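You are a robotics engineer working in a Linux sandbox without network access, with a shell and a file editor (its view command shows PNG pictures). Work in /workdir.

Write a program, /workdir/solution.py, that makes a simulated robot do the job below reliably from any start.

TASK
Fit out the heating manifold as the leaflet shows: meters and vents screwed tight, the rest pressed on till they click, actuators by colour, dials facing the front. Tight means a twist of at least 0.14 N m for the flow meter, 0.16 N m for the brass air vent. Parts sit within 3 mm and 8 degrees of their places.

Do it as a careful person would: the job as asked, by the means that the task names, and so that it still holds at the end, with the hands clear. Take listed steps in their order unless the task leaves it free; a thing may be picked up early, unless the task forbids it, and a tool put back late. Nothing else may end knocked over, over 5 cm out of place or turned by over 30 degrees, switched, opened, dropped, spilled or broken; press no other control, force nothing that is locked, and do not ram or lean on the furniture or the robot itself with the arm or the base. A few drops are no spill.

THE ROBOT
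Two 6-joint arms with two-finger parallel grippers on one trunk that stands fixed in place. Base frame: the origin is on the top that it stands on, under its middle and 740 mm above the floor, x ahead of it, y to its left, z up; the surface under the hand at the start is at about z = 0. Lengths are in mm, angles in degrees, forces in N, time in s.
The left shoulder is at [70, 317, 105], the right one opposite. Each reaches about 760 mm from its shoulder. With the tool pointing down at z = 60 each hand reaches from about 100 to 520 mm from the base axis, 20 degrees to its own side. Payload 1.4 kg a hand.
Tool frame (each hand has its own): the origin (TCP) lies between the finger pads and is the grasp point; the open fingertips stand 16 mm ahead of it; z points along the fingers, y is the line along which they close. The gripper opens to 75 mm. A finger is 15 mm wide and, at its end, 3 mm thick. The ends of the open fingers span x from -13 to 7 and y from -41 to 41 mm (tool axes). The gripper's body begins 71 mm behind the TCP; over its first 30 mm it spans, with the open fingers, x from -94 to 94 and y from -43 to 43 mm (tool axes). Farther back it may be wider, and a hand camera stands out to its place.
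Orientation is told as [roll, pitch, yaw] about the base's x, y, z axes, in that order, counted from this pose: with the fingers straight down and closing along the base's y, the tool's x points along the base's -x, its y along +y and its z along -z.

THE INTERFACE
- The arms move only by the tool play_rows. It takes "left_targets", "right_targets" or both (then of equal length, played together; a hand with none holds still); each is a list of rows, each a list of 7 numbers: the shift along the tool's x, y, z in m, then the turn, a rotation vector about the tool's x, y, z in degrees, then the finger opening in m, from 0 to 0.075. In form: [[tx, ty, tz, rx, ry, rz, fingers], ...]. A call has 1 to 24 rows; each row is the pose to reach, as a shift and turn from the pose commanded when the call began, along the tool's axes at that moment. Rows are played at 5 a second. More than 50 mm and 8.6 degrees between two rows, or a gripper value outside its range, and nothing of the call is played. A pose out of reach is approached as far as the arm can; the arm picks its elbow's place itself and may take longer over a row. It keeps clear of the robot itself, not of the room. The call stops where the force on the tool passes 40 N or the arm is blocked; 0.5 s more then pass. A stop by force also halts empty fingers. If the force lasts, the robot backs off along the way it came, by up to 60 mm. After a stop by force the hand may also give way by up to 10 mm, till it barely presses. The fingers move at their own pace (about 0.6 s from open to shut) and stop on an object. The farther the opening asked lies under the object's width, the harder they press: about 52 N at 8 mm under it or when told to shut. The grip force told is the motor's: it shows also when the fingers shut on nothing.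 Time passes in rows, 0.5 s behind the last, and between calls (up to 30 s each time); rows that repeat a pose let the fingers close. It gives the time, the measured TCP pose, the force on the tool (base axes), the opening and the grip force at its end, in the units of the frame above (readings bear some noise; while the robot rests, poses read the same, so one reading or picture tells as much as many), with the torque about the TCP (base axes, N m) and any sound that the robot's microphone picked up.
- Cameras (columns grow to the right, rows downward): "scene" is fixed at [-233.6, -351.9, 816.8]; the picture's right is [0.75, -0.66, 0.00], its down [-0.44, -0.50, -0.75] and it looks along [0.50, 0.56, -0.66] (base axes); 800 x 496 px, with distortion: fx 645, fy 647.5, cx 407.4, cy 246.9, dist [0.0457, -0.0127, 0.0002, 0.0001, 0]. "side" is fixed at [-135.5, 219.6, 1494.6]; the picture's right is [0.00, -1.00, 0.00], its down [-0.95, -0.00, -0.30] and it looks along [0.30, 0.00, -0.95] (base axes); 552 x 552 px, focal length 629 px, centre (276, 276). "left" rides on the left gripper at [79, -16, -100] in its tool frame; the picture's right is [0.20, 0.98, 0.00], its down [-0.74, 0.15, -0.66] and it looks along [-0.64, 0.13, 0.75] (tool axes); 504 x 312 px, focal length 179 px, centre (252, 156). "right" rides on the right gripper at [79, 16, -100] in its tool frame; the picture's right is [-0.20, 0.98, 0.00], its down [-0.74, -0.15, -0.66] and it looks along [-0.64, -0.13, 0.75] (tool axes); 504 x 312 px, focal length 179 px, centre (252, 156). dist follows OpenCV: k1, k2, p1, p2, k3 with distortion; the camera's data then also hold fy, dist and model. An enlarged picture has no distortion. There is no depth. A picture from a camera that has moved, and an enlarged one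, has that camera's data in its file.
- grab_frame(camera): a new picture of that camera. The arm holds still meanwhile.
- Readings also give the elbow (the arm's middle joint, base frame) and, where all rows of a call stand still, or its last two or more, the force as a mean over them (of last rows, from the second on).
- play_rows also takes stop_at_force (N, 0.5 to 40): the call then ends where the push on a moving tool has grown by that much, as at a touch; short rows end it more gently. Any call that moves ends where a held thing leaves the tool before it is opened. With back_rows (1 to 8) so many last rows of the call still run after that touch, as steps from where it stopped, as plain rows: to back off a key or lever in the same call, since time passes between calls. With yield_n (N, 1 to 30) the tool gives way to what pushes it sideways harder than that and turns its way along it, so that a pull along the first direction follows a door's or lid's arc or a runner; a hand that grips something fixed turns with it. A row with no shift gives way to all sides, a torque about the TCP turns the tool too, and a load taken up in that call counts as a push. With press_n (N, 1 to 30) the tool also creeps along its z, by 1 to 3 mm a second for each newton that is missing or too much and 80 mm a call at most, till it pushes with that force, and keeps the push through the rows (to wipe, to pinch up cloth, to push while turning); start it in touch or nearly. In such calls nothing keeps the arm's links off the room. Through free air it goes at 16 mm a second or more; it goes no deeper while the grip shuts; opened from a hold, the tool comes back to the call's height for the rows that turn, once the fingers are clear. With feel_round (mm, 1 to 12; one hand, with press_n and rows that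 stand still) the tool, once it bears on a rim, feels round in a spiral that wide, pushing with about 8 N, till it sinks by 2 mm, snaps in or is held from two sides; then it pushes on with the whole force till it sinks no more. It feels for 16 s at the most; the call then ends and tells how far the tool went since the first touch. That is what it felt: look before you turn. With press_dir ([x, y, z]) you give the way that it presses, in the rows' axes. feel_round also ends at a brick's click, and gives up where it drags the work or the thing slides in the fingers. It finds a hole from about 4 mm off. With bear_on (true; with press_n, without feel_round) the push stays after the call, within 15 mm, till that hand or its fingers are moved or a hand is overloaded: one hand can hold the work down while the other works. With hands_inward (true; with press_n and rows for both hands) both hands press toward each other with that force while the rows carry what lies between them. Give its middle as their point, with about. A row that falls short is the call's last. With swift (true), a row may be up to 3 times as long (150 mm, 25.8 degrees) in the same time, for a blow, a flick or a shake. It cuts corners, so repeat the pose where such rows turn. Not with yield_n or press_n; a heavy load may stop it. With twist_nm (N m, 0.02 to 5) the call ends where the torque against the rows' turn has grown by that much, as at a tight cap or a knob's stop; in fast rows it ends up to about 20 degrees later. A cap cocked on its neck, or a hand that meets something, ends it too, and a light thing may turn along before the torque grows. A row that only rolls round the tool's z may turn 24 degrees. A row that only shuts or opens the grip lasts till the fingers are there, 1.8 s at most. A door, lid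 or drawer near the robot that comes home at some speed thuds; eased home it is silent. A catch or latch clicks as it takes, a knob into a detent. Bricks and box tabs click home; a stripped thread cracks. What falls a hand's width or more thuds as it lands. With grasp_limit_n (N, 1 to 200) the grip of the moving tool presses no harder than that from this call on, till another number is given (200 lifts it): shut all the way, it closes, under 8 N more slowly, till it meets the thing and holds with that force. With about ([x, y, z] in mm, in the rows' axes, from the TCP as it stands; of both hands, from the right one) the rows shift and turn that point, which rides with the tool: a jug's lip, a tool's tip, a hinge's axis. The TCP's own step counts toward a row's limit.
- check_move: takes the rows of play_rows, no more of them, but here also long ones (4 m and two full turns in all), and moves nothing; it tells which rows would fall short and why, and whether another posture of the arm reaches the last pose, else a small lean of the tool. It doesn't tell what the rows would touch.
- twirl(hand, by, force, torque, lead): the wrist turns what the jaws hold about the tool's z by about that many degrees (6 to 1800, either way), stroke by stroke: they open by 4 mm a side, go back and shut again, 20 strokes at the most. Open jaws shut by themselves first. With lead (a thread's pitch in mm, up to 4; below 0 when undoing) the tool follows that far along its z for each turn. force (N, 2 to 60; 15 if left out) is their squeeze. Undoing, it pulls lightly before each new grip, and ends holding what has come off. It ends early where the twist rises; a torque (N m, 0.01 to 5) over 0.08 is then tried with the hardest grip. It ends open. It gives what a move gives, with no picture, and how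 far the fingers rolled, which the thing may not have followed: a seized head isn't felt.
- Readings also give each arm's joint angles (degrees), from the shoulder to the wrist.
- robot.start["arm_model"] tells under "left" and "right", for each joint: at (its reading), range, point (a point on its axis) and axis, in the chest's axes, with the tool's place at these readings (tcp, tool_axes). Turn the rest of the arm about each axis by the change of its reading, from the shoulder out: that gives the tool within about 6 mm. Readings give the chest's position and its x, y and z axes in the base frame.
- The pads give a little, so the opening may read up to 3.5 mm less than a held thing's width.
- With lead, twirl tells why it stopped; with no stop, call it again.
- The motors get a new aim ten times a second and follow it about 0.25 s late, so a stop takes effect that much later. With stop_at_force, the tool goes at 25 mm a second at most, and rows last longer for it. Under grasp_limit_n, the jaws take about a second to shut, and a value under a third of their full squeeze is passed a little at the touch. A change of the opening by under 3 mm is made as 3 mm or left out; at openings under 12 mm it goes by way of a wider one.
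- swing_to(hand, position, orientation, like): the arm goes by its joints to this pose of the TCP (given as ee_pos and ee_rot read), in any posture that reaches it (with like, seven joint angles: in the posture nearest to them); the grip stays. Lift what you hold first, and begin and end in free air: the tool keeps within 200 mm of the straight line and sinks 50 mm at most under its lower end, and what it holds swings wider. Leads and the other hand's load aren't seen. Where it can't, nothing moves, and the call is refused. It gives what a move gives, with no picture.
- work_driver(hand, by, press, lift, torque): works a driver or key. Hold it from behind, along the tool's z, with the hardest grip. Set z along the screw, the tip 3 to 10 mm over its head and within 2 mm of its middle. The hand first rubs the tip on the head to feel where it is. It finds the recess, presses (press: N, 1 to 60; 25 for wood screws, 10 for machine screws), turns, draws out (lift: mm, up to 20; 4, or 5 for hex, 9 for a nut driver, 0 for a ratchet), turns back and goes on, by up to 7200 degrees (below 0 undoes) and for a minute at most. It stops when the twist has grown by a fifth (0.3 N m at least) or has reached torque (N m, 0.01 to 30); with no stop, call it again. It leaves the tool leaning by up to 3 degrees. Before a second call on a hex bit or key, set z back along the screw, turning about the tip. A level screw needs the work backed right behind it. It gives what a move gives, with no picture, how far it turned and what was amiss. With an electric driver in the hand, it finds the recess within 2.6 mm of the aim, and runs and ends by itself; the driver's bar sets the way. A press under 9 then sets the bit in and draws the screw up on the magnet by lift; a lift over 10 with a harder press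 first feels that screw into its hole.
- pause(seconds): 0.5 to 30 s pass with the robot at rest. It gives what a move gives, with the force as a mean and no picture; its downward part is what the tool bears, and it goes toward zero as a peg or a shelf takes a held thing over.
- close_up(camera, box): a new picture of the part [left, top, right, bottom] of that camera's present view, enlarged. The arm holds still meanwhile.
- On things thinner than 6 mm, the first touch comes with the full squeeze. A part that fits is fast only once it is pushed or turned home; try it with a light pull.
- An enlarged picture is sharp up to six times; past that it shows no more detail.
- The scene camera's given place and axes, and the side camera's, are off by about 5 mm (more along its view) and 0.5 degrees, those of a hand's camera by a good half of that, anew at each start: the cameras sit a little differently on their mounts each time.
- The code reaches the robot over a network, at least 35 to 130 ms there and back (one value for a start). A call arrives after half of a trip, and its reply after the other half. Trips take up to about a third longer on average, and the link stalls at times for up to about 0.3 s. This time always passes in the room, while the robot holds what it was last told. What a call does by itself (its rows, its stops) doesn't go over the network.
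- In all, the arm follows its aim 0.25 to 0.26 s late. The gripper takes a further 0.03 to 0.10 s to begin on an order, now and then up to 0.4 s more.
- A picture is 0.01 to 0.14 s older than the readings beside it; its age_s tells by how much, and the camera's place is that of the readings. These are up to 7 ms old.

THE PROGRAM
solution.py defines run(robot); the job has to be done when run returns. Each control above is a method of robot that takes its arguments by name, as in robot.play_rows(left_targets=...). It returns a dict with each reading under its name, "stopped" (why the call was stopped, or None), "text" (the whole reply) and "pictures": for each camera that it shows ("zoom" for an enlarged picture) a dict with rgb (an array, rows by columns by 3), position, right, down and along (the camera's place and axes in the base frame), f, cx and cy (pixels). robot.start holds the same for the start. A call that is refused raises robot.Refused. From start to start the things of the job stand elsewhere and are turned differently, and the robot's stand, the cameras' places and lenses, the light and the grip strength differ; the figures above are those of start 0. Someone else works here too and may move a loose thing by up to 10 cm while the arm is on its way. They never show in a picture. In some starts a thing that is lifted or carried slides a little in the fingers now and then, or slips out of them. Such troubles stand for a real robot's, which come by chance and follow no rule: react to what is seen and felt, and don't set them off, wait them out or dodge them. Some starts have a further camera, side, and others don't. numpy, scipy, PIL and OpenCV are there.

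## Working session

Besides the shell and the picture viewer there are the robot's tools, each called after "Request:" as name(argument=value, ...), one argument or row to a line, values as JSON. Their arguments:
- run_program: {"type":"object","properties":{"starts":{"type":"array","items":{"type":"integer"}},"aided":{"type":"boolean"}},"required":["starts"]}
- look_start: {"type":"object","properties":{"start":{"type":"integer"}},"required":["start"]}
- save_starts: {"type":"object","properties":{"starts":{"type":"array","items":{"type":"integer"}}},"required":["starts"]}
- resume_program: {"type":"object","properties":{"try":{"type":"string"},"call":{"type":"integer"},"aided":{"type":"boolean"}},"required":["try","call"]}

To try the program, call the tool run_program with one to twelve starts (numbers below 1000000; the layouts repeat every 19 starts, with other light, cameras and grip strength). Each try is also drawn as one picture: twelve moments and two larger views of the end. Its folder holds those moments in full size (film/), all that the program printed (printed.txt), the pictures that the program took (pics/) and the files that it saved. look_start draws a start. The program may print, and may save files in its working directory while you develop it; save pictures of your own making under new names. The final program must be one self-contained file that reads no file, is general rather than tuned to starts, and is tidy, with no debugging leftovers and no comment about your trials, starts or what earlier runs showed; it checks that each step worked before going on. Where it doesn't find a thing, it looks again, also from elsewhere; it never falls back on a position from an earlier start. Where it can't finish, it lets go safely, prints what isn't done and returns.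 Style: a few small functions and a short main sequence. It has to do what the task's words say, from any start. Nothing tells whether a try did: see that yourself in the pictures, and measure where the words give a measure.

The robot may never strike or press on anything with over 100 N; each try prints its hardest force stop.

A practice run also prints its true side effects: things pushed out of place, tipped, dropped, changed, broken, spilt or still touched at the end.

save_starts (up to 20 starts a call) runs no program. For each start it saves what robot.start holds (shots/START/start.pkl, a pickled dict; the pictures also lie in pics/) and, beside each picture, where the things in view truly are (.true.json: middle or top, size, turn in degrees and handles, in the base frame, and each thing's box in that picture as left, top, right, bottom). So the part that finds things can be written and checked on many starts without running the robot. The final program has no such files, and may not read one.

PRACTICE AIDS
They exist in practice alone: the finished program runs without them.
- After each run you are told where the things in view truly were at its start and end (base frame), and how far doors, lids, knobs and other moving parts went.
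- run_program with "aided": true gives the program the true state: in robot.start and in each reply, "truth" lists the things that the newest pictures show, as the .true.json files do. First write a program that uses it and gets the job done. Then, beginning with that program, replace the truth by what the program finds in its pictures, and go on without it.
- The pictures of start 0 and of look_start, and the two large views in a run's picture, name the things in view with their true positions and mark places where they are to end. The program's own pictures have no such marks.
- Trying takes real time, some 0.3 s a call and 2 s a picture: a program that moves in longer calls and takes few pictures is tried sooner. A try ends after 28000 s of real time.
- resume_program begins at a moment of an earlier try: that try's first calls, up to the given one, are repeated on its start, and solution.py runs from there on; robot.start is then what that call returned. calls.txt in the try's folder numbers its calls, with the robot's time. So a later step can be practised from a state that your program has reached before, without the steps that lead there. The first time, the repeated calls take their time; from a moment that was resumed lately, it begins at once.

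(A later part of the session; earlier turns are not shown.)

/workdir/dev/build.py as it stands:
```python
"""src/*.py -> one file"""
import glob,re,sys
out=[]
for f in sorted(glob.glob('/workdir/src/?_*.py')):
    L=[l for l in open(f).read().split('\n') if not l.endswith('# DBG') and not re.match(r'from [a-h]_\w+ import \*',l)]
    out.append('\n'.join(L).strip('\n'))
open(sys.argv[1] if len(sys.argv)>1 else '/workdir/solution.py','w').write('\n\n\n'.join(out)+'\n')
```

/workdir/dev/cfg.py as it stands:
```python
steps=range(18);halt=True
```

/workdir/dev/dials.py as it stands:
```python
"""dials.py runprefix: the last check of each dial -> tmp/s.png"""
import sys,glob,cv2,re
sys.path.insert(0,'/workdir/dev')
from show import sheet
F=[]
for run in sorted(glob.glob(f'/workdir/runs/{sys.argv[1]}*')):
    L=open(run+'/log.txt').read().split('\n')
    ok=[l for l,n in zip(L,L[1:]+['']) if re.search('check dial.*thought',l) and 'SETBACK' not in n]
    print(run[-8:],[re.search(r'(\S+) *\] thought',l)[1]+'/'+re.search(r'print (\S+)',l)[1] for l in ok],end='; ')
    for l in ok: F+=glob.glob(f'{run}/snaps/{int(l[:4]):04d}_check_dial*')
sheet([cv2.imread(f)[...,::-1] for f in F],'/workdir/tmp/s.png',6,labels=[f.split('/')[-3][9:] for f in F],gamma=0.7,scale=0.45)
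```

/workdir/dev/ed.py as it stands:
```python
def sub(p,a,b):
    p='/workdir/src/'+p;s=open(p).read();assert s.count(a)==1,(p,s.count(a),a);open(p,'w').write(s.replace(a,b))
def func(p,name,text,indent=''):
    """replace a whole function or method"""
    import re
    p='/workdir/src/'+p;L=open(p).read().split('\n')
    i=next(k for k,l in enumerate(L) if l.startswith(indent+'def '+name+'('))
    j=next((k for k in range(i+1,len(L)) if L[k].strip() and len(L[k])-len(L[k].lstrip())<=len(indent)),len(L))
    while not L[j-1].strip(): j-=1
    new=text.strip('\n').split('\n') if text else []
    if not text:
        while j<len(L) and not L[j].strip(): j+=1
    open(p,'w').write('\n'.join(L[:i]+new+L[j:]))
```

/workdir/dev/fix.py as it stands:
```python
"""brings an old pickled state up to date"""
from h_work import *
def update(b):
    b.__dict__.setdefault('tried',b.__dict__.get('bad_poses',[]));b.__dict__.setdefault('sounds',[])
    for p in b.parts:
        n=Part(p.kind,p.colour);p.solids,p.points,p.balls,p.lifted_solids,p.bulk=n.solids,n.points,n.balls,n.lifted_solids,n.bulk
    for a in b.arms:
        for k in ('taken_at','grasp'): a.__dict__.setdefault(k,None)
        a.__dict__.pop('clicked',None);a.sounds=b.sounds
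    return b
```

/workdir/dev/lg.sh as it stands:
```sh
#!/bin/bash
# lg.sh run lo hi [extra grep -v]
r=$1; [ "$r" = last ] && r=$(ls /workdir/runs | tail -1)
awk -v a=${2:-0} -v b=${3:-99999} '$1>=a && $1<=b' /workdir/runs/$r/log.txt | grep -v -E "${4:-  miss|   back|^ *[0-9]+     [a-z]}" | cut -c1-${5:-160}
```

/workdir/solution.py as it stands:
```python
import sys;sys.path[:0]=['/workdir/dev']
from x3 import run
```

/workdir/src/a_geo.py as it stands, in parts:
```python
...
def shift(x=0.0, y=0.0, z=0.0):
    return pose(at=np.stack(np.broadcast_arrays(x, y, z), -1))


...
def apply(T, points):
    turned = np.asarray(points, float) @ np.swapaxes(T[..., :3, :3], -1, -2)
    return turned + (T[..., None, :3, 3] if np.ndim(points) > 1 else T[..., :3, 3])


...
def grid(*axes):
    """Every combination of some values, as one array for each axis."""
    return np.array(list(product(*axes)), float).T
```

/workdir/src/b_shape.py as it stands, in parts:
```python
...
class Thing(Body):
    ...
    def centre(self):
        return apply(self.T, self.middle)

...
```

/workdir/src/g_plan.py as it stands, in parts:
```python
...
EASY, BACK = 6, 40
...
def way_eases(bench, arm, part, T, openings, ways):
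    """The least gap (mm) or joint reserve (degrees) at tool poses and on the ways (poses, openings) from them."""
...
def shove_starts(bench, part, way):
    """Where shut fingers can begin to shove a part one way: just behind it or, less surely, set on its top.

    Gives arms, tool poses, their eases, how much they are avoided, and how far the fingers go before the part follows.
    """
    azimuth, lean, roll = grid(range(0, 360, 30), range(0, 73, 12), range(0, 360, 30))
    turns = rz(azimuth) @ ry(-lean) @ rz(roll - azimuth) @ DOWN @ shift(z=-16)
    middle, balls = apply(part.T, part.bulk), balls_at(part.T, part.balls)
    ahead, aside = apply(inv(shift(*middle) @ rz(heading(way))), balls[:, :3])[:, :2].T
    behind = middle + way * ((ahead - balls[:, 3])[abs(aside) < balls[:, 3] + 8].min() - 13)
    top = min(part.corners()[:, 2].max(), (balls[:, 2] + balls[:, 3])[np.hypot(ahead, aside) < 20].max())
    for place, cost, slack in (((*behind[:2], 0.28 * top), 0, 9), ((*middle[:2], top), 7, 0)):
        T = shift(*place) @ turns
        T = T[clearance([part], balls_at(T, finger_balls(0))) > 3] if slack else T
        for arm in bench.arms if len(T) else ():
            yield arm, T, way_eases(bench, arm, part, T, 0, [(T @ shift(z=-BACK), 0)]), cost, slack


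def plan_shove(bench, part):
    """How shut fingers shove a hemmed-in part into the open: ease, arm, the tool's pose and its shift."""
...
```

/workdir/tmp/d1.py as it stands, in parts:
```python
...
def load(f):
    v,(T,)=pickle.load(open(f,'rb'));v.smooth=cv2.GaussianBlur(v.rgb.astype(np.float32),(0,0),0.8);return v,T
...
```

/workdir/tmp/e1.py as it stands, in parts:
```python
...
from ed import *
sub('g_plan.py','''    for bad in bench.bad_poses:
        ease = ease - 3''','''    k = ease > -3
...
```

Request:
run_program(
  starts=[233,234,235,236,237,238,239,240],
)

```text
start 233: the program ran to its end; ended at 3376 s after 1731 calls; force stops 0; side effects: none; picture: runs/078_start233/film.png
truly, at the start (base frame, mm): flow meter middle [254.0, -88.0, 53.0], turned -65.0 degrees; flow meter middle [282.0, -147.0, 53.0], turned -65.0 degrees; flow meter middle [310.0, -207.0, 53.0], turned -65.0 degrees; flow meter middle [312.0, -60.0, 53.0], turned -65.0 degrees; red locking collar middle [436.0, 484.0, 11.0], turned 159.0 degrees; red locking collar middle [219.0, 259.0, 11.0], turned 87.0 degrees; red locking collar middle [148.0, 467.0, 11.0], turned -108.0 degrees; red locking collar middle [476.0, 690.0, 11.0], turned 46.0 degrees; brass air vent middle [340.0, -120.0, 52.0], turned -65.0 degrees; brass air vent middle [368.0, -180.0, 52.0], turned -65.0 degrees; green actuator middle [328.0, 525.0, 26.0], turned -60.0 degrees; yellow actuator middle [291.0, 643.0, 26.0], turned -83.0 degrees; purple actuator middle [592.0, 446.0, 21.0], turned 61.0 degrees; orange actuator middle [378.0, 642.0, 26.0], turned -97.0 degrees; red valve handle middle [132.0, 641.0, 9.0], turned -160.0 degrees; blue valve handle middle [497.0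, 552.0, 9.0], turned 116.0 degrees
truly, at the end (base frame, mm): flow meter middle [285.0, 310.0, 121.0], turned 18.0 degrees; flow meter middle [285.0, 260.0, 121.0], turned 4.0 degrees; flow meter middle [285.0, 210.0, 121.0], turned -26.0 degrees; flow meter middle [285.0, 160.0, 121.0], turned -28.0 degrees; red locking collar middle [285.0, 260.0, 95.0], turned 141.0 degrees; red locking collar middle [285.0, 210.0, 95.0], turned 119.0 degrees; red locking collar middle [285.0, 310.0, 95.0], turned -75.0 degrees; red locking collar middle [285.0, 160.0, 95.0], turned -55.0 degrees; brass air vent middle [285.0, 94.0, 120.0], turned -15.0 degrees; brass air vent middle [375.0, 94.0, 160.0], turned -10.0 degrees; green actuator middle [375.0, 310.0, 156.0], turned -136.0 degrees; yellow actuator middle [375.0, 260.0, 156.0], turned 141.0 degrees; purple actuator middle [375.0, 210.0, 156.0], turned 97.0 degrees; orange actuator middle [375.0, 160.0, 156.0], turned 128.0 degrees; red valve handle middle [285.0, 432.0, 104.0], turned 89.0 degrees; blue valve handle middle [375.0, 432.0, 144.0], turned 90.0 degrees
steps 18 [] calls 1731 MB 495 cpu 364 ['529 the collar is not where it was', '565 the collar is not where it was', '1191 stopped in row 7 (left hand):', '1335 the blue handle has turned in', '1401 the blue handle is not home', '1434 the red handle has turned in ', '1633 stopped in row 6 (left hand):']

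start 234: the program ran to its end; ended at 3231 s after 1593 calls; force stops 0; side effects: none; picture: runs/078_start234/film.png
truly, at the start (base frame, mm): flow meter middle [318.0, -493.0, 53.0], turned -108.0 degrees; flow meter middle [298.0, -556.0, 53.0], turned -108.0 degrees; flow meter middle [277.0, -618.0, 53.0], turned -108.0 degrees; flow meter middle [379.0, -512.0, 53.0], turned -108.0 degrees; red locking collar middle [214.0, -112.0, 11.0], turned 81.0 degrees; red locking collar middle [585.0, 43.0, 11.0], turned -17.0 degrees; red locking collar middle [462.0, 259.0, 11.0], turned -32.0 degrees; red locking collar middle [504.0, 51.0, 11.0], turned 32.0 degrees; brass air vent middle [358.0, -575.0, 52.0], turned -108.0 degrees; brass air vent middle [338.0, -638.0, 52.0], turned -108.0 degrees; green actuator middle [322.0, -54.0, 26.0], turned -64.0 degrees; yellow actuator middle [320.0, 271.0, 21.0], turned 54.0 degrees; purple actuator middle [501.0, -27.0, 26.0], turned -124.0 degrees; orange actuator middle [371.0, 134.0, 26.0], turned -119.0 degrees; red valve handle middle [231.0, -259.0, 9.0], turned 15.0 degrees; blue valve handle middle [423.0, -99.0, 9.0], turned 128.0 degrees
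truly, at the end (base frame, mm): flow meter middle [285.0, -190.0, 121.0], turned -56.0 degrees; flow meter middle [285.0, -240.0, 121.0], turned -102.0 degrees; flow meter middle [285.0, -340.0, 121.0], turned -89.0 degrees; flow meter middle [285.0, -290.0, 121.0], turned -118.0 degrees; red locking collar middle [285.0, -190.0, 95.0], turned 50.0 degrees; red locking collar middle [285.0, -340.0, 95.0], turned -126.0 degrees; red locking collar middle [285.0, -240.0, 95.0], turned 157.0 degrees; red locking collar middle [285.0, -290.0, 95.0], turned 104.0 degrees; brass air vent middle [285.0, -406.0, 120.0], turned -118.0 degrees; brass air vent middle [375.0, -406.0, 160.0], turned -86.0 degrees; green actuator middle [375.0, -190.0, 156.0], turned 38.0 degrees; yellow actuator middle [375.0, -240.0, 156.0], turned 21.0 degrees; purple actuator middle [375.0, -290.0, 156.0], turned -34.0 degrees; orange actuator middle [375.0, -340.0, 156.0], turned 135.0 degrees; red valve handle middle [285.0, -68.0, 104.0], turned 89.0 degrees; blue valve handle middle [375.0, -68.0, 144.0], turned 91.0 degrees
steps 18 [] calls 1593 MB 481 cpu 374 ['948 the green is not where it was', '1265 the blue handle has turned in']

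start 235: the program ran to its end; ended at 2763 s after 1404 calls; force stops 0; side effects: none; picture: runs/078_start235/film.png
truly, at the start (base frame, mm): flow meter middle [336.0, -484.0, 53.0], turned -93.0 degrees; flow meter middle [332.0, -549.0, 53.0], turned -93.0 degrees; flow meter middle [328.0, -615.0, 53.0], turned -93.0 degrees; flow meter middle [399.0, -487.0, 53.0], turned -93.0 degrees; red locking collar middle [380.0, 93.0, 11.0], turned -70.0 degrees; red locking collar middle [138.0, -305.0, 11.0], turned 4.0 degrees; red locking collar middle [604.0, -112.0, 11.0], turned -66.0 degrees; red locking collar middle [119.0, -175.0, 11.0], turned 172.0 degrees; brass air vent middle [396.0, -553.0, 52.0], turned -93.0 degrees; brass air vent middle [392.0, -619.0, 52.0], turned -93.0 degrees; green actuator middle [456.0, -33.0, 26.0], turned -120.0 degrees; yellow actuator middle [313.0, 164.0, 26.0], turned -88.0 degrees; purple actuator middle [458.0, 45.0, 26.0], turned -82.0 degrees; orange actuator middle [385.0, 18.0, 26.0], turned -107.0 degrees; red valve handle middle [245.0, 143.0, 9.0], turned -108.0 degrees; blue valve handle middle [373.0, 284.0, 9.0], turned -163.0 degrees
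truly, at the end (base frame, mm): flow meter middle [285.0, -290.0, 121.0], turned 19.0 degrees; flow meter middle [285.0, -190.0, 121.0], turned 2.0 degrees; flow meter middle [285.0, -240.0, 121.0], turned -27.0 degrees; flow meter middle [285.0, -340.0, 121.0], turned -10.0 degrees; red locking collar middle [285.0, -240.0, 95.0], turned 6.0 degrees; red locking collar middle [285.0, -340.0, 95.0], turned 87.0 degrees; red locking collar middle [285.0, -290.0, 95.0], turned 70.0 degrees; red locking collar middle [285.0, -190.0, 95.0], turned -114.0 degrees; brass air vent middle [285.0, -406.0, 120.0], turned -85.0 degrees; brass air vent middle [375.0, -406.0, 160.0], turned -19.0 degrees; green actuator middle [375.0, -190.0, 156.0], turned -90.0 degrees; yellow actuator middle [375.0, -240.0, 156.0], turned -44.0 degrees; purple actuator middle [375.0, -290.0, 156.0], turned -142.0 degrees; orange actuator middle [375.0, -340.0, 156.0], turned 133.0 degrees; red valve handle middle [285.0, -68.0, 104.0], turned 91.0 degrees; blue valve handle middle [375.0, -68.0, 144.0], turned 92.0 degrees
steps 18 [] calls 1404 MB 477 cpu 287 []

start 236: the program ran to its end; ended at 3507 s after 1372 calls; force stops 0; side effects: none; picture: runs/078_start236/film.png
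truly, at the start (base frame, mm): flow meter middle [127.0, -4.0, 53.0], turned -61.0 degrees; flow meter middle [160.0, -62.0, 53.0], turned -61.0 degrees; flow meter middle [192.0, -119.0, 53.0], turned -61.0 degrees; flow meter middle [183.0, 27.0, 53.0], turned -61.0 degrees; red locking collar middle [420.0, 640.0, 11.0], turned 53.0 degrees; red locking collar middle [181.0, 363.0, 11.0], turned -170.0 degrees; red locking collar middle [154.0, 627.0, 11.0], turned 26.0 degrees; red locking collar middle [497.0, 663.0, 11.0], turned 173.0 degrees; brass air vent middle [215.0, -30.0, 52.0], turned -61.0 degrees; brass air vent middle [248.0, -88.0, 52.0], turned -61.0 degrees; green actuator middle [469.0, 400.0, 26.0], turned -74.0 degrees; yellow actuator middle [435.0, 766.0, 21.0], turned 76.0 degrees; purple actuator middle [464.0, 552.0, 21.0], turned 90.0 degrees; orange actuator middle [370.0, 566.0, 26.0], turned -89.0 degrees; red valve handle middle [270.0, 578.0, 9.0], turned 73.0 degrees; blue valve handle middle [575.0, 318.0, 9.0], turned -116.0 degrees
truly, at the end (base frame, mm): flow meter middle [285.0, 160.0, 121.0], turned 61.0 degrees; flow meter middle [285.0, 310.0, 121.0], turned 82.0 degrees; flow meter middle [285.0, 260.0, 121.0], turned 19.0 degrees; flow meter middle [285.0, 210.0, 121.0], turned 46.0 degrees; red locking collar middle [285.0, 210.0, 95.0], turned 173.0 degrees; red locking collar middle [285.0, 260.0, 95.0], turned -169.0 degrees; red locking collar middle [285.0, 310.0, 95.0], turned 100.0 degrees; red locking collar middle [285.0, 160.0, 95.0], turned 83.0 degrees; brass air vent middle [285.0, 94.0, 120.0], turned -8.0 degrees; green actuator middle [377.0, 387.0, 26.0], turned -80.0 degrees; yellow actuator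 middle [435.0, 766.0, 21.0], turned 76.0 degrees; purple actuator middle [464.0, 552.0, 21.0], turned 90.0 degrees; orange actuator middle [370.0, 566.0, 26.0], turned -89.0 degrees; red valve handle middle [270.0, 578.0, 9.0], turned 73.0 degrees; blue valve handle middle [575.0, 318.0, 9.0], turned -116.0 degrees; dial thermometer middle [465.0, -30.0, 7.0], turned -80.0 degrees
steps 11 ['10 FAILED'] calls 1372 MB 509 cpu 550 ['611 the collar is not home', '886 the green is not where it was', '916 the green is out of reach', '946 the green is out of reach', '1050 the green is out of reach', '1079 the green is out of reach', '1108 the green is out of reach', '1137 the green is out of reach', '1255 the green is out of reach']

start 237: the program ran to its end; ended at 2997 s after 1547 calls; force stops 0; side effects: none; picture: runs/078_start237/film.png
truly, at the start (base frame, mm): flow meter middle [256.0, -467.0, 53.0], turned -89.0 degrees; flow meter middle [257.0, -533.0, 53.0], turned -89.0 degrees; flow meter middle [258.0, -599.0, 53.0], turned -89.0 degrees; flow meter middle [320.0, -466.0, 53.0], turned -89.0 degrees; red locking collar middle [575.0, 149.0, 11.0], turned -100.0 degrees; red locking collar middle [98.0, -151.0, 11.0], turned -160.0 degrees; red locking collar middle [159.0, -154.0, 11.0], turned -27.0 degrees; red locking collar middle [94.0, 38.0, 11.0], turned -70.0 degrees; brass air vent middle [321.0, -532.0, 52.0], turned -89.0 degrees; brass air vent middle [322.0, -598.0, 52.0], turned -89.0 degrees; green actuator middle [299.0, 12.0, 21.0], turned -58.0 degrees; yellow actuator middle [375.0, 172.0, 21.0], turned 10.0 degrees; purple actuator middle [463.0, 62.0, 26.0], turned -95.0 degrees; orange actuator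 middle [437.0, -10.0, 26.0], turned -57.0 degrees; red valve handle middle [232.0, 226.0, 9.0], turned 9.0 degrees; blue valve handle middle [517.0, -13.0, 9.0], turned 90.0 degrees
truly, at the end (base frame, mm): flow meter middle [285.0, -290.0, 121.0], turned 14.0 degrees; flow meter middle [285.0, -190.0, 121.0], turned -9.0 degrees; flow meter middle [285.0, -240.0, 121.0], turned -11.0 degrees; flow meter middle [285.0, -340.0, 121.0], turned 6.0 degrees; red locking collar middle [285.0, -290.0, 95.0], turned 52.0 degrees; red locking collar middle [285.0, -340.0, 95.0], turned -113.0 degrees; red locking collar middle [285.0, -190.0, 95.0], turned 90.0 degrees; red locking collar middle [285.0, -240.0, 95.0], turned 38.0 degrees; brass air vent middle [285.0, -406.0, 120.0], turned -2.0 degrees; brass air vent middle [375.0, -406.0, 160.0], turned -26.0 degrees; green actuator middle [375.0, -190.0, 156.0], turned 173.0 degrees; yellow actuator middle [375.0, -240.0, 156.0], turned -84.0 degrees; purple actuator middle [375.0, -290.0, 156.0], turned 173.0 degrees; orange actuator middle [375.0, -340.0, 156.0], turned -130.0 degrees; red valve handle middle [285.0, -68.0, 104.0], turned 92.0 degrees; blue valve handle middle [375.0, -68.0, 144.0], turned 89.0 degrees
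steps 18 [] calls 1547 MB 470 cpu 305 []

start 238: the program ran to its end; ended at 4283 s after 2140 calls; force stops 0; side effects: none; picture: runs/078_start238/film.png
truly, at the start (base frame, mm): flow meter middle [159.0, -30.0, 53.0], turned -92.0 degrees; flow meter middle [157.0, -96.0, 53.0], turned -92.0 degrees; flow meter middle [155.0, -162.0, 53.0], turned -92.0 degrees; flow meter middle [223.0, -33.0, 53.0], turned -92.0 degrees; red locking collar middle [190.0, 803.0, 11.0], turned -38.0 degrees; red locking collar middle [227.0, 556.0, 11.0], turned 111.0 degrees; red locking collar middle [290.0, 659.0, 11.0], turned -89.0 degrees; red locking collar middle [12.0, 513.0, 11.0], turned -132.0 degrees; brass air vent middle [221.0, -98.0, 52.0], turned -92.0 degrees; brass air vent middle [219.0, -164.0, 52.0], turned -92.0 degrees; green actuator middle [366.0, 534.0, 21.0], turned 177.0 degrees; yellow actuator middle [460.0, 696.0, 21.0], turned 170.0 degrees; purple actuator middle [476.0, 541.0, 21.0], turned 163.0 degrees; orange actuator middle [362.0, 649.0, 26.0], turned -121.0 degrees; red valve handle middle [620.0, 346.0, 9.0], turned 113.0 degrees; blue valve handle middle [514.0, 291.0, 9.0], turned 16.0 degrees
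truly, at the end (base frame, mm): flow meter middle [285.0, 310.0, 121.0], turned 0.0 degrees; flow meter middle [285.0, 260.0, 121.0], turned -27.0 degrees; flow meter middle [285.0, 160.0, 121.0], turned -25.0 degrees; flow meter middle [285.0, 210.0, 121.0], turned -42.0 degrees; red locking collar middle [285.0, 210.0, 95.0], turned -158.0 degrees; red locking collar middle [285.0, 310.0, 95.0], turned -107.0 degrees; red locking collar middle [285.0, 160.0, 95.0], turned 8.0 degrees; red locking collar middle [285.0, 260.0, 95.0], turned 130.0 degrees; brass air vent middle [285.0, 94.0, 120.0], turned -30.0 degrees; brass air vent middle [375.0, 94.0, 160.0], turned -23.0 degrees; green actuator middle [375.0, 310.0, 156.0], turned 171.0 degrees; yellow actuator middle [375.0, 260.0, 156.0], turned -3.0 degrees; purple actuator middle [375.0, 210.0, 156.0], turned 109.0 degrees; orange actuator middle [375.0, 160.0, 156.0], turned 117.0 degrees; red valve handle middle [285.0, 432.0, 104.0], turned 89.0 degrees; blue valve handle middle [375.0, 432.0, 144.0], turned 90.0 degrees
steps 18 [] calls 2136 MB 486 cpu 524 ['450 stopped in row 13 (left hand):', '702 stopped in row 14 (left hand):', '900 a pose is out of reach', '997 the collar is not where it was', '1125 the collar is not where it wa', '1893 the fingers missed the dial']

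start 239: the program ran to its end; ended at 3218 s after 1614 calls; force stops 0; side effects: none; picture: runs/078_start239/film.png
truly, at the start (base frame, mm): flow meter middle [274.0, -365.0, 53.0], turned -93.0 degrees; flow meter middle [271.0, -431.0, 53.0], turned -93.0 degrees; flow meter middle [268.0, -497.0, 53.0], turned -93.0 degrees; flow meter middle [338.0, -368.0, 53.0], turned -93.0 degrees; red locking collar middle [361.0, 207.0, 11.0], turned -19.0 degrees; red locking collar middle [176.0, -44.0, 11.0], turned -165.0 degrees; red locking collar middle [238.0, -147.0, 11.0], turned 80.0 degrees; red locking collar middle [450.0, 32.0, 11.0], turned -65.0 degrees; brass air vent middle [335.0, -434.0, 52.0], turned -93.0 degrees; brass air vent middle [332.0, -500.0, 52.0], turned -93.0 degrees; green actuator middle [364.0, 131.0, 26.0], turned -109.0 degrees; yellow actuator middle [490.0, 231.0, 21.0], turned -10.0 degrees; purple actuator middle [563.0, 91.0, 21.0], turned -166.0 degrees; orange actuator middle [262.0, 193.0, 26.0], turned -86.0 degrees; red valve handle middle [296.0, 100.0, 9.0], turned -112.0 degrees; blue valve handle middle [346.0, 350.0, 9.0], turned -126.0 degrees
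truly, at the end (base frame, mm): flow meter middle [285.0, -190.0, 121.0], turned 18.0 degrees; flow meter middle [285.0, -140.0, 121.0], turned 15.0 degrees; flow meter middle [285.0, -90.0, 121.0], turned 97.0 degrees; flow meter middle [285.0, -240.0, 121.0], turned 15.0 degrees; red locking collar middle [285.0, -190.0, 95.0], turned 97.0 degrees; red locking collar middle [285.0, -90.0, 95.0], turned -132.0 degrees; red locking collar middle [285.0, -240.0, 95.0], turned 23.0 degrees; red locking collar middle [285.0, -140.0, 95.0], turned -9.0 degrees; brass air vent middle [285.0, -306.0, 120.0], turned 5.0 degrees; brass air vent middle [375.0, -306.0, 160.0], turned 23.0 degrees; green actuator middle [375.0, -90.0, 156.0], turned -95.0 degrees; yellow actuator middle [375.0, -140.0, 156.0], turned -128.0 degrees; purple actuator middle [375.0, -190.0, 156.0], turned -119.0 degrees; orange actuator middle [375.0, -240.0, 156.0], turned -61.0 degrees; red valve handle middle [285.0, 32.0, 104.0], turned 90.0 degrees; blue valve handle middle [375.0, 32.0, 144.0], turned 90.0 degrees
steps 18 [] calls 1614 MB 489 cpu 352 ['1045 stopped in row 5 (left hand):', '1254 the blue handle is not where ', '1299 the blue handle has turned in', '1397 the red handle has turned in ']

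start 240: the program ran to its end; ended at 3104 s after 1534 calls; force stops 0; side effects: none; picture: runs/078_start240/film.png
truly, at the start (base frame, mm): flow meter middle [257.0, -533.0, 53.0], turned -90.0 degrees; flow meter middle [257.0, -599.0, 53.0], turned -90.0 degrees; flow meter middle [256.0, -665.0, 53.0], turned -90.0 degrees; flow meter middle [321.0, -533.0, 53.0], turned -90.0 degrees; red locking collar middle [614.0, 0.0, 11.0], turned -97.0 degrees; red locking collar middle [398.0, 221.0, 11.0], turned -164.0 degrees; red locking collar middle [134.0, -250.0, 11.0], turned -103.0 degrees; red locking collar middle [56.0, -169.0, 11.0], turned 91.0 degrees; brass air vent middle [321.0, -599.0, 52.0], turned -90.0 degrees; brass air vent middle [320.0, -665.0, 52.0], turned -90.0 degrees; green actuator middle [334.0, -19.0, 26.0], turned -112.0 degrees; yellow actuator middle [532.0, 272.0, 21.0], turned 80.0 degrees; purple actuator middle [438.0, -85.0, 21.0], turned 84.0 degrees; orange actuator middle [410.0, 48.0, 26.0], turned -76.0 degrees; red valve handle middle [102.0, 112.0, 9.0], turned -135.0 degrees; blue valve handle middle [320.0, 196.0, 9.0], turned 30.0 degrees
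truly, at the end (base frame, mm): flow meter middle [285.0, -190.0, 121.0], turned -42.0 degrees; flow meter middle [285.0, -290.0, 121.0], turned -57.0 degrees; flow meter middle [285.0, -340.0, 121.0], turned -57.0 degrees; flow meter middle [285.0, -240.0, 121.0], turned -76.0 degrees; red locking collar middle [285.0, -290.0, 95.0], turned 157.0 degrees; red locking collar middle [285.0, -190.0, 95.0], turned -53.0 degrees; red locking collar middle [285.0, -340.0, 95.0], turned 170.0 degrees; red locking collar middle [285.0, -240.0, 95.0], turned 108.0 degrees; brass air vent middle [285.0, -406.0, 120.0], turned -13.0 degrees; brass air vent middle [375.0, -406.0, 160.0], turned -26.0 degrees; green actuator middle [375.0, -190.0, 156.0], turned -98.0 degrees; yellow actuator middle [375.0, -240.0, 156.0], turned -83.0 degrees; purple actuator middle [375.0, -290.0, 156.0], turned 139.0 degrees; orange actuator middle [375.0, -340.0, 156.0], turned 177.0 degrees; red valve handle middle [285.0, -68.0, 104.0], turned 91.0 degrees; blue valve handle middle [375.0, -68.0, 144.0], turned 92.0 degrees
steps 18 [] calls 1534 MB 485 cpu 336 ['574 the collar is not where it was', '944 stopped in row 1 (right hand):']
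```

```bash
cd /workdir; bash dev/lg.sh 078_start236 870 1060 | cut -c1-150 | grep -v -E "colours|maybe|found" | head -50; ls runs/078_start236/states | tail -12 | tr '\n' ' '; ls runs/078_start236/snaps | awk -F'[_.]' '$1>880 && $1<950' | tr '\n' ' '
```

```text
 870    stroke 11 1 65.66 32.80 [0.11, -0.05, -0.04] [0.4, 0.6, 0.2]
 874   ! play_rows stopped in row 3 (left hand): the torque grew by the amount asked; the commanded pose is now the measured one
 875    stroke 12 2 109.63 32.80 [-0.01, 0.04, -0.04] [-0.3, -0.2, 0.4]
 879   seat 0.84 [-0.2 -1.9 -1. ]
 880   check vent 0.78 [ -0.2   0.2   0.4  -0.   -0.6 124.4]
 880 == green actuator
 880  pick green actuator [465.5 401.5  26.9] 11.81 left 3
 884   inspect green actuator -0.40 -0.93 [-2.4  0.1 -0.2] [ 0.  -0.  -0.2]
 886   inspect green actuator -0.50 -0.92 [-1.8  0.3 -0.1] [ 0.   0.  -0.4]
 886 !! SETBACK the green actuator is not where it was
 886   lost at [465. 401.  27.]
 903    route 22 -0.03 17.97
 916   inspect green actuator 0.49 0.47 [1.8 0.9 0.8] [0.1 0.  0.6]
 916  pick green actuator [373.7 388.8  26.8] -102.40 left 3
 916  drag -98.92
 916 !! SETBACK the green actuator is out of reach
 916   lost at [374. 389.  27.]
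 946   inspect green actuator 0.09 0.33 [1.2 1.8 1. ] [ 0.  -0.2 -0.1]
 946  pick green actuator [374.1 389.4  27.2] -102.40 left 3
 946  drag -98.88
 946 !! SETBACK the green actuator is out of reach
 946   lost at [374. 389.  27.]
1050   inspect green actuator 0.14 0.41 [-0.9 -1.1  1.4] [ 0.1 -0.2 -0.4]
1050  pick green actuator [372.6 387.7  28.5] -102.40 left 3
1050  drag -99.00
1050 !! SETBACK the green actuator is out of reach
1050   lost at [373. 388.  28.]
0880_green_actuator.pkl 0916_green_actuator.pkl 0946_green_actuator.pkl 1050_green_actuator.pkl 1079_green_actuator.pkl 1108_green_actuator.pkl 1137_green_actuator.pkl 1255_green_actuator.pkl 1285_green_actuator.pkl 1310_green_actuator.pkl 1341_green_actuator.pkl 1370_end.pkl 0884_inspect_green_actuator.jpg 0886.pkl 0886_any_green_actuator.jpg 0916_inspect_green_actuator.jpg 0946_inspect_green_actuator.jpg 
```

View /workdir/runs/078_start236/film.png

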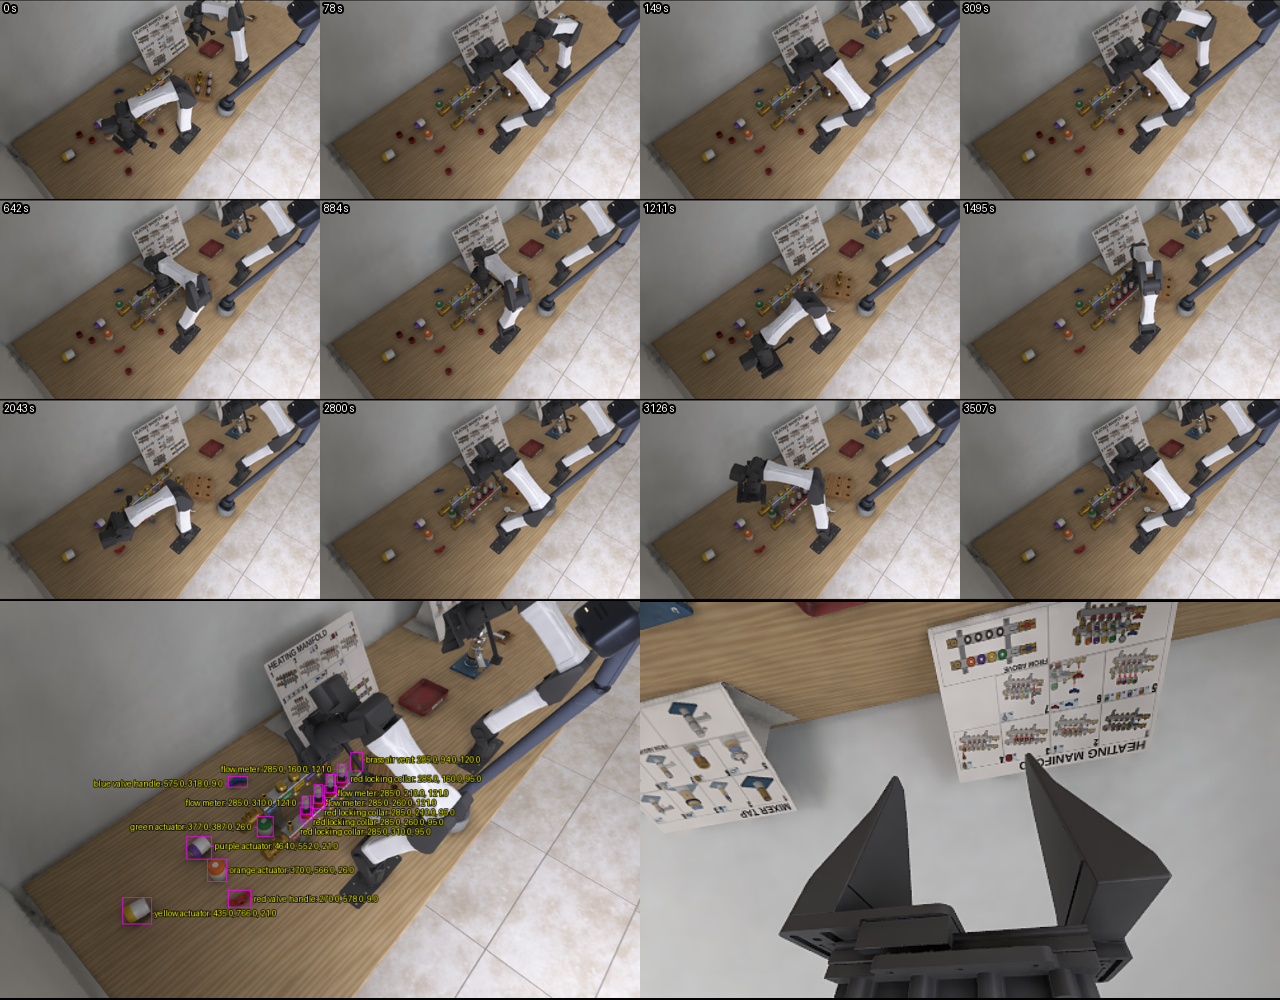

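```bash
cd /workdir; cat > tmp/t.py <<'E'
import sys,pickle,time
sys.path[:0]=['/workdir/src','/workdir/dev']
from h_work import *
import fix
np.set_printoptions(precision=1,suppress=True,linewidth=170)
b=fix.update(pickle.load(open('runs/078_start236/states/0916_green_actuator.pkl','rb')))
p=[p for p in b.parts if p.name=='green actuator'][0];arm=b.arms[0]
print(apply(inv(b.manifold.T),p.centre()),b.manifold.T[:3,3])
azimuth, lean, roll = grid(range(0, 360, 15), range(0, 73, 6), range(0, 360, 15))
turns = rz(azimuth) @ ry(-lean) @ rz(roll - azimuth) @ DOWN @ shift(z=-16)
c=p.centre()
for name,off in [('top0',(0,0,26)),('top+8',(8,0,26)),('top+14',(14,0,26)),('top-14',(-14,0,26)),('back',(30,0,-10)),('back hi',(26,0,10)),('front',(-30,0,10)),('front lo',(-30,0,-10)),('front2',(-10,0,10)),('+y',(0,30,0)),('-y',(0,-30,0)),('b-y',(15,-24,0)),('b+y',(15,24,0)),('f-y',(-15,-24,10))]:
    T=shift(*(c+off))@turns
    e=way_eases(b,arm,p,T,0,[(T@shift(z=-BACK),0)]);k=e.argmax()
    print(name,e[k].round(1),azimuth[k],lean[k],roll[k],(e>0).sum())
E
python tmp/t.py
```

```text
[ 94.3 153.4  26.8] [278.9 235.8   0. ]
top0 -99.0 0.0 0.0 0.0 0
top+8 -1.9 120.0 42.0 345.0 0
top+14 2.6 120.0 30.0 0.0 14
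top-14 -99.0 0.0 0.0 0.0 0
back 5.5 135.0 24.0 315.0 112
back hi 4.5 180.0 12.0 45.0 227
front -99.0 0.0 0.0 0.0 0
front lo -99.0 0.0 0.0 0.0 0
front2 -99.0 0.0 0.0 0.0 0
+y 1.2 135.0 30.0 15.0 3
-y -99.0 0.0 0.0 0.0 0
b-y 3.6 240.0 24.0 0.0 52
b+y 3.9 150.0 12.0 0.0 52
f-y -99.0 0.0 0.0 0.0 0
```

```bash
cd /workdir; cat > tmp/e.py <<'E'
import sys;sys.path[:0]=['/workdir/dev']
from ed import *
sub('g_plan.py','''    for place, cost, slack in (((*behind[:2], 0.28 * top), 0, 9), ((*middle[:2], top), 7, 0)):
        T = shift(*place) @ turns
''','''    for place, z, cost, slack in ((behind, 0.28 * top, 0, 9), (middle, top, 7, 0), (middle + 14 * way, top, 15, 0)):
        T = shift(*place[:2], z) @ turns
''')
E
python tmp/e.py; cat > tmp/t2.py <<'E'
exec(open('tmp/t.py').read().split('azimuth, lean')[0])
for f in ('0916','0946','1050','1079'):
    b=fix.update(pickle.load(open(f'runs/078_start236/states/{f}_green_actuator.pkl','rb')))
    p=[p for p in b.parts if p.name=='green actuator'][0]
    t=time.time();e,a,T,m=plan_shove(b,p);print(e,T[:3,2],m[:3,3],time.time()-t)
E
python tmp/t2.py
```

```text
[ 94.3 153.4  26.8] [278.9 235.8   0. ]
-16.661646262732845 [-0.2  0.4 -0.9] [35.  0.  0.] 9.632534980773926
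-16.617176217138557 [-0.2  0.4 -0.9] [35.  0.  0.] 8.90427851676941
-18.515841168114783 [-0.2  0.4 -0.9] [35.  0.  0.] 8.281470775604248
-18.63800939634162 [-0.2  0.4 -0.9] [35.  0.  0.] 8.331522703170776
```

```bash
cd /workdir; sed -i 's/(middle + 14 \* way, top, 15, 0)/(middle + 14 * way, top, 11, 0)/; s/just behind it or, less surely, set on its top\./just behind it or, less surely, on its top or its rim./' src/g_plan.py; echo "steps=[10];halt=True;states=['/workdir/runs/078_start236/states/0916_green_actuator.pkl']" > dev/cfg.py; python dev/dials.py 078
```

```text
start233 ['0.7/11.19', '1.4/8.97']; start234 ['2.5/6.83', '-0.3/11.31']; start235 ['2.4/6.83', '-1.6/8.94']; start236 []; start237 ['2.3/11.47', '1.5/8.39']; start238 ['-0.5/10.72', '0.4/11.69']; start239 ['-1./12.47', '0.7/13.22']; start240 ['-0.3/8.69', '0.4/12.39']; 
```

Request:
resume_program(
  try="078_start236",
  call=916,
)

```text
start 236: the program ran to its end; ended at 3358 s after 404 calls; force stops 1, the hardest at 40 N; side effects: none; picture: runs/079_start236/film.png
truly, at the start (base frame, mm): flow meter middle [127.0, -4.0, 53.0], turned -61.0 degrees; flow meter middle [160.0, -62.0, 53.0], turned -61.0 degrees; flow meter middle [192.0, -119.0, 53.0], turned -61.0 degrees; flow meter middle [183.0, 27.0, 53.0], turned -61.0 degrees; red locking collar middle [420.0, 640.0, 11.0], turned 53.0 degrees; red locking collar middle [181.0, 363.0, 11.0], turned -170.0 degrees; red locking collar middle [154.0, 627.0, 11.0], turned 26.0 degrees; red locking collar middle [497.0, 663.0, 11.0], turned 173.0 degrees; brass air vent middle [215.0, -30.0, 52.0], turned -61.0 degrees; brass air vent middle [248.0, -88.0, 52.0], turned -61.0 degrees; green actuator middle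 [469.0, 400.0, 26.0], turned -74.0 degrees; yellow actuator middle [435.0, 766.0, 21.0], turned 76.0 degrees; purple actuator middle [464.0, 552.0, 21.0], turned 90.0 degrees; orange actuator middle [370.0, 566.0, 26.0], turned -89.0 degrees; red valve handle middle [270.0, 578.0, 9.0], turned 73.0 degrees; blue valve handle middle [575.0, 318.0, 9.0], turned -116.0 degrees
truly, at the end (base frame, mm): flow meter middle [285.0, 160.0, 121.0], turned 61.0 degrees; flow meter middle [285.0, 310.0, 121.0], turned 82.0 degrees; flow meter middle [285.0, 260.0, 121.0], turned 19.0 degrees; flow meter middle [285.0, 210.0, 121.0], turned 46.0 degrees; red locking collar middle [285.0, 210.0, 95.0], turned 173.0 degrees; red locking collar middle [285.0, 260.0, 95.0], turned -169.0 degrees; red locking collar middle [285.0, 310.0, 95.0], turned 100.0 degrees; red locking collar middle [285.0, 160.0, 95.0], turned 83.0 degrees; brass air vent middle [285.0, 94.0, 120.0], turned -8.0 degrees; green actuator middle [377.0, 387.0, 26.0], turned -80.0 degrees; yellow actuator middle [435.0, 766.0, 21.0], turned 76.0 degrees; purple actuator middle [464.0, 552.0, 21.0], turned 90.0 degrees; orange actuator middle [370.0, 566.0, 26.0], turned -89.0 degrees; red valve handle middle [270.0, 578.0, 9.0], turned 73.0 degrees; blue valve handle middle [575.0, 318.0, 9.0], turned -116.0 degrees; dial thermometer middle [465.0, -30.0, 7.0], turned -80.0 degrees
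steps 1 ['10 FAILED'] calls 1320 MB 398 cpu 399 ['917 there is no free way', '918 there is no free way', '931 the green is out of reach', '1045 stopped in row 24 (left hand)', '1045 the green is out of reach', '1087 the green is out of reach', '1089 the green has not been seen', '1091 the green has not been seen', '1204 the green is out of reach']
```

```bash
cd /workdir; bash dev/lg.sh 079_start236 870 1100 "zzz" 230 | grep -v -E "colours|maybe|found|^ *[0-9]+     [a-z]" | head -50
```

```text
 916 == green actuator
 916  pick green actuator [373.7 388.8  26.8] -102.40 left 3
 916  drag -12.66
 917 !! SETBACK there is no free way
 917  pick green actuator [373.7 388.8  26.8] -102.40 left 3
 917  drag -15.66
 918 !! SETBACK there is no free way
 918  pick green actuator [373.7 388.8  26.8] -102.40 left 3
 918  drag -15.87
 923   inspect green actuator -0.40 0.69 [0. 0. 0.] [-0.  0.  0.]
 925   inspect green actuator 0.39 0.50 [ 4.  -5.3 -5.8] [-0.6 90.  -0.2]
 925  pick green actuator [377.7 383.6  21. ] 0.77 left 8
 925  drag -12.28
 929   inspect green actuator -0.31 -0.11 [ 5.8 -7.1 -0.1] [-0.   0.  11.7]
 931   inspect green actuator 0.44 0.35 [-7.1  3.8  5.9] [ 40.8 -83.   40.4]
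 931  pick green actuator [370.6 387.4  26.9] -102.40 left 3
 931  drag -99
 931 !! SETBACK the green actuator is out of reach
 931   lost at [371. 387.  27.]
 933    route 25 0.00 5.81
 952    route 45 -1.01 20.00
 983    route 28 2.00 20.00
1018    route 49 1.70 19.70
1042   inspect green actuator 0.19 0.26 [0.1 0.6 1.4] [ 0.1 -0.1 -1.5]
1042  pick green actuator [373.5 389.   28.5] -102.40 left 3
1042  drag -16.28
1044   ! play_rows stopped in row 24 (left hand): the force on the tool passed its limit at 40 N (the readings are from after the stop); the commanded pose is now the measured one
1045 !! SETBACK stopped in row 24 (left hand): the force on the tool passed its limit at 40 N (the readings are from after the stop); the commanded pose is now the measured one
1045  pick green actuator [373.5 389.   28.5] -102.40 left 3
1045  drag -98.91
1045 !! SETBACK the green actuator is out of reach
1045   lost at [374. 389.  29.]
1073   inspect green actuator 0.50 0.47 [-0.   1.2  0.5] [0.1 0.1 0.2]
1073  pick green actuator [373.6 389.4  26.8] -102.40 left 3
1073  drag -15.89
1078   inspect green actuator -0.40 0.00 [0. 0. 0.] [-0.  0. -0.]
1080   inspect green actuator 0.42 0.50 [  3.9 -12.4  -5.7] [ 0.6 89.9  0.6]
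1080  pick green actuator [377.5 377.   21.1] -1.35 left 8
1080  drag -14.15
1081    route 26 -3.94 -2.63
1085   inspect green actuator -0.25 0.07 [ 5.4 -2.6 -0.1] [ 0.  -0.  19.2]
1087   inspect green actuator 0.45 0.25 [-6.6  9.9  5.8] [ 72.3 -67.3  72.4]
1087  pick green actuator [370.9 386.9  26.8] -102.40 left 3
1087  drag -99
1087 !! SETBACK the green actuator is out of reach
1087   lost at [371. 387.  27.]
1089 !! SETBACK the green actuator has not been seen
1089   lost at None
1091 !! SETBACK the green actuator has not been seen
1091   lost at None
```

```bash
cd /workdir; cat > tmp/e.py <<'E'
import sys;sys.path[:0]=['/workdir/dev']
from ed import *
sub('g_plan.py','''    for place, z, cost, slack in ((behind, 0.28 * top, 0, 9), (middle, top, 7, 0), (middle + 14 * way, top, 11, 0)):
''','''    for place, z, cost, slack in ((behind, 0.28 * top, 0, 9), (middle, top, 7, 0)):
''')
sub('g_plan.py','on its top or its rim.','set on its top.')
E
python tmp/e.py; echo "steps=range(18);halt=True" > dev/cfg.py; rm -rf runs/*/pics; bash dev/lg.sh 078_start233 1325 1440 | cut -c1-120 | grep -v -E "colours|carry" | head -64; bash dev/lg.sh 078_start236 590 625 | cut -c1-120 | grep -v -E "colours|carry" | head -30
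```

```text
1329    at [ 0.5 -2.7  0.2  1.  -0.   0.1]
1330   grip 17.20 for 16 53.80
1333   held 0.26 [ 2.3  0.5 -8.1 -0.3  6.7  0.6] of 0.21 0.24 0.26 8.00
1335   held anyhow 0.89 [ 0.9  0.8 -1.6 -0.9  1.1  9.8]
1335 !! SETBACK the blue handle has turned in the fingers
1337   held 0.88 [ 0.  -0.  -0.1 -0.1 -0.1  0.1] of 0.88 0.88 0.88 0.00
1337  deliver 8.28 [182.6 545.1   9. ]
1341   held 0.77 [ 0.   0.   0.1 -0.2 -0.2 -0. ] of 0.77 0.77 0.77 0.00
1346   down [ 0.3 -2.7 -0.1 -0.1 -0.  -0.1]
1348  pick blue handle [171.2 544.8   9. ] 9.74 left 7
1352   inspect blue handle 0.40 0.85 [ 1.8 -1.4 -2.2] [0.  0.  0.1]
1357    at [ 0.2  1.5 -0.3  0.   0.3 -0.1]
1358   grip 58.60 for 60 54.00
1361   held 0.52 [-0.5  0.7  0.5 -0.1 -1.1  0.5] of 0.52 0.52 0.52 0.00
1361  deliver 10.29 [383.7 443.4 130.9]
1367   seat 0.81 [-1.1 -0.9  0.1]
1369   held 0.54 [-0.3  0.   0.5  0.2 -0.4  0.2] of 0.54 0.54 0.54 0.00
1376   lowered [2.8 1.9 7.9] tilt 1.77 [1.0, 0.1, -0.2]
1377    push 0 [3.  1.6 8.1] [2.0, 0.0, -0.6]
1378    push 4 [2.1 2.4 3.1] [5.0, 2.1, 2.0]
1379    push 4 [2.1 2.5 1.4] [1.1, 0.8, 5.9]
1380    push 7 [1.5 3.2 0.1] [0.5, 0.5, 6.9]
1381   rests [2.9 1.9 3. ]
1388   seat 0.96 [-0.3  0.   1.6]
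1393    at [-0.7  0.4  1.4  0.5 -0.1  0.1]
1394   grip 17.50 for 18 53.80
1395    push 10 [-1.4 -0.9 -1.5] [2.0, -0.8, 12.8]
1396    push 10 [-1.4 -1.1 -1.9] [1.4, -1.4, 14.7]
1397    push 17 [-1.7 -2.2 -4.1] [1.2, 0.9, 20.8]
1398    push 23 [-3.2 -2.  -9.3] [0.1, 0.0, 25.1]
1401 !! SETBACK the blue handle is not home
1406   seat 0.92 [-0.8  1.   1.4]
1413    at [ 1.3  0.2  4.3 -1.1  0.4  0.1]
1414   grip 17.60 for 18 53.80
1415    push 10 [-0.7  0.7 -7.5] [1.7, 0.5, 13.4]
1416   ! play_rows heard: snap
1416    push 10 [-0.8  0.6 -9.2] [1.5, -0.1, 16.2]
1419 == red handle
1419  pick red handle [142.9 655.5   8.7] 7.65 left 18
1423   inspect red handle 0.42 0.82 [ 0.1  1.2 -2.5] [0.  0.  0.4]
1428    at [ 0.1 -0.8 -0.1 -0.1  0.3  0.1]
1429   grip 16.70 for 16 54.30
1432   held 0.34 [-0.1  0.7 -8.  -0.2 10.2  1. ] of 0.14 0.23 0.34 12.00
1434   held anyhow 0.86 [-2.1  0.5 -3.  -1.5  6.6  6.9]
1434 !! SETBACK the red handle has turned in the fingers
1436   held 0.76 [ 0.1  0.1 -0.2  0.4  0.1  0. ] of 0.76 0.76 0.76 0.00
1436  deliver 7.05 [278.2 634.3   9. ]
1439   held 0.88 [ 0.  -0.1 -0.1  0.   0.1 -0.3] of 0.88 0.88 0.88 0.00
 593   lowered [ 0.1  0.3 27.1] tilt 0.38 [0.7, 0.2, 0.1]
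 594    push 0 [ 0.2  0.2 22.1] [-0.3, 0.5, -0.6]
 595    push 0 [ 0.6 -0.3 17.3] [1.0, -0.3, 0.0]
 596    push 0 [-0.3  0.3 11.7] [0.0, -1.0, 1.6]
 597    push 0 [0.1 0.1 6.8] [0.3, -0.5, 1.1]
 598    push 0 [ 0.6 -0.1  1.9] [0.3, 0.2, 0.5]
 599    push 0 [ 0.6 -0.5  0.2] [0.1, -0.5, 4.3]
 600    push 4 [ 0.4 -0.9 -0.5] [0.0, 0.3, 9.6]
 601    push 7 [ 0.5 -0.8 -0.8] [0.3, -0.9, 13.6]
 602   rests [0.1 0.6 0.2]
 603    push 10 [ 0.  -1.1 -0.9] [-0.1, -0.3, 15.0]
 604    push 17 [ 0.4 -1.1 -1.7] [-1.2, 0.9, 21.7]
 605    push 23 [-1.4 -0.5 -4.9] [-1.1, -0.6, 26.4]
 606    push 23 [-1.7 -1.  -5.7] [-0.3, 1.2, 27.7]
 607    push 28 [-1.7 -1.  -6.1] [-0.9, 0.0, 32.1]
 608    push 32 [-1.8 -1.2 -6.5] [-2.6, 0.7, 35.5]
 611 !! SETBACK the collar is not home
 615   seat 0.90 [-0.3  1.8  0.7]
 620    at [ 1.1 -0.5 -0.7  0.6  0.2  0.1]
 621   grip 31.90 for 33 54.40
 622    push 10 [-0.6 -0.5 -0.9] [-0.6, -0.6, 14.9]
 623   ! play_rows heard: snap
 623    push 17 [-0.6 -0.3 -2.5] [-0.5, -1.2, 20.9]
```

```bash
cd /workdir; python dev/build.py tmp/built.py; python - <<'E'
import ast,re,collections
s=open('/workdir/tmp/built.py').read();t=ast.parse(s)
c=collections.Counter(re.findall(r'[A-Za-z_]\w*',s))
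names=[n.name for n in ast.walk(t) if isinstance(n,(ast.FunctionDef,ast.ClassDef))]+[n.id for n in ast.walk(t) if isinstance(n,ast.Name) and isinstance(n.ctx,ast.Store)]+[n.attr for n in ast.walk(t) if isinstance(n,ast.Attribute) and isinstance(n.ctx,ast.Store)]+[a.asname or a.name for n in ast.walk(t) if isinstance(n,(ast.Import,ast.ImportFrom)) for a in n.names]
print('once',sorted({n for n in names if c[n]==1}))
for f in ast.walk(t):
    if isinstance(f,ast.FunctionDef):
        loads={n.id for n in ast.walk(f) if isinstance(n,ast.Name) and isinstance(n.ctx,ast.Load)}
        un=[a.arg for a in f.args.args if a.arg not in loads and a.arg!='self']+[n.id for n in ast.walk(f) if isinstance(n,ast.Name) and isinstance(n.ctx,ast.Store) and n.id not in loads and n.id!='_']
        if un: print(f.name,un)
import builtins
defined=set(names)|{a.arg for n in ast.walk(t) if isinstance(n,ast.arguments) for a in n.args+n.kwonlyargs+[x for x in (n.vararg,n.kwarg) if x]}|set(dir(builtins))|{n.name for n in ast.walk(t) if isinstance(n,ast.ExceptHandler)}
print('undefined',{n.id for n in ast.walk(t) if isinstance(n,ast.Name) and n.id not in defined})
L=s.split('\n');print(len(L),[(i+1,len(l)) for i,l in enumerate(L) if len(l)>125])
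print([l for l in L if '#' in l and '---' not in l])
print(sorted([(n.end_lineno-n.lineno,n.name) for n in ast.walk(t) if isinstance(n,ast.FunctionDef)])[-6:])
E
```

```text
once ['run']
outline ['depth']
regrasp ['seat']
undefined set()
1956 [(864, 130), (890, 128), (895, 128), (1115, 127), (1181, 130), (1248, 134), (1457, 133), (1487, 137), (1490, 130), (1521, 146), (1541, 126), (1861, 128)]
['# The paints by which a part is spotted (None is its own colour, "mirror" any grey), and how far up its axis they lie.', '# How far above its seat a part meets each edge that it has to pass.']
[(22, 'travel'), (23, 'bar_solids'), (24, 'shove'), (25, 'route'), (29, 'put_on'), (32, 'part_solids')]
```

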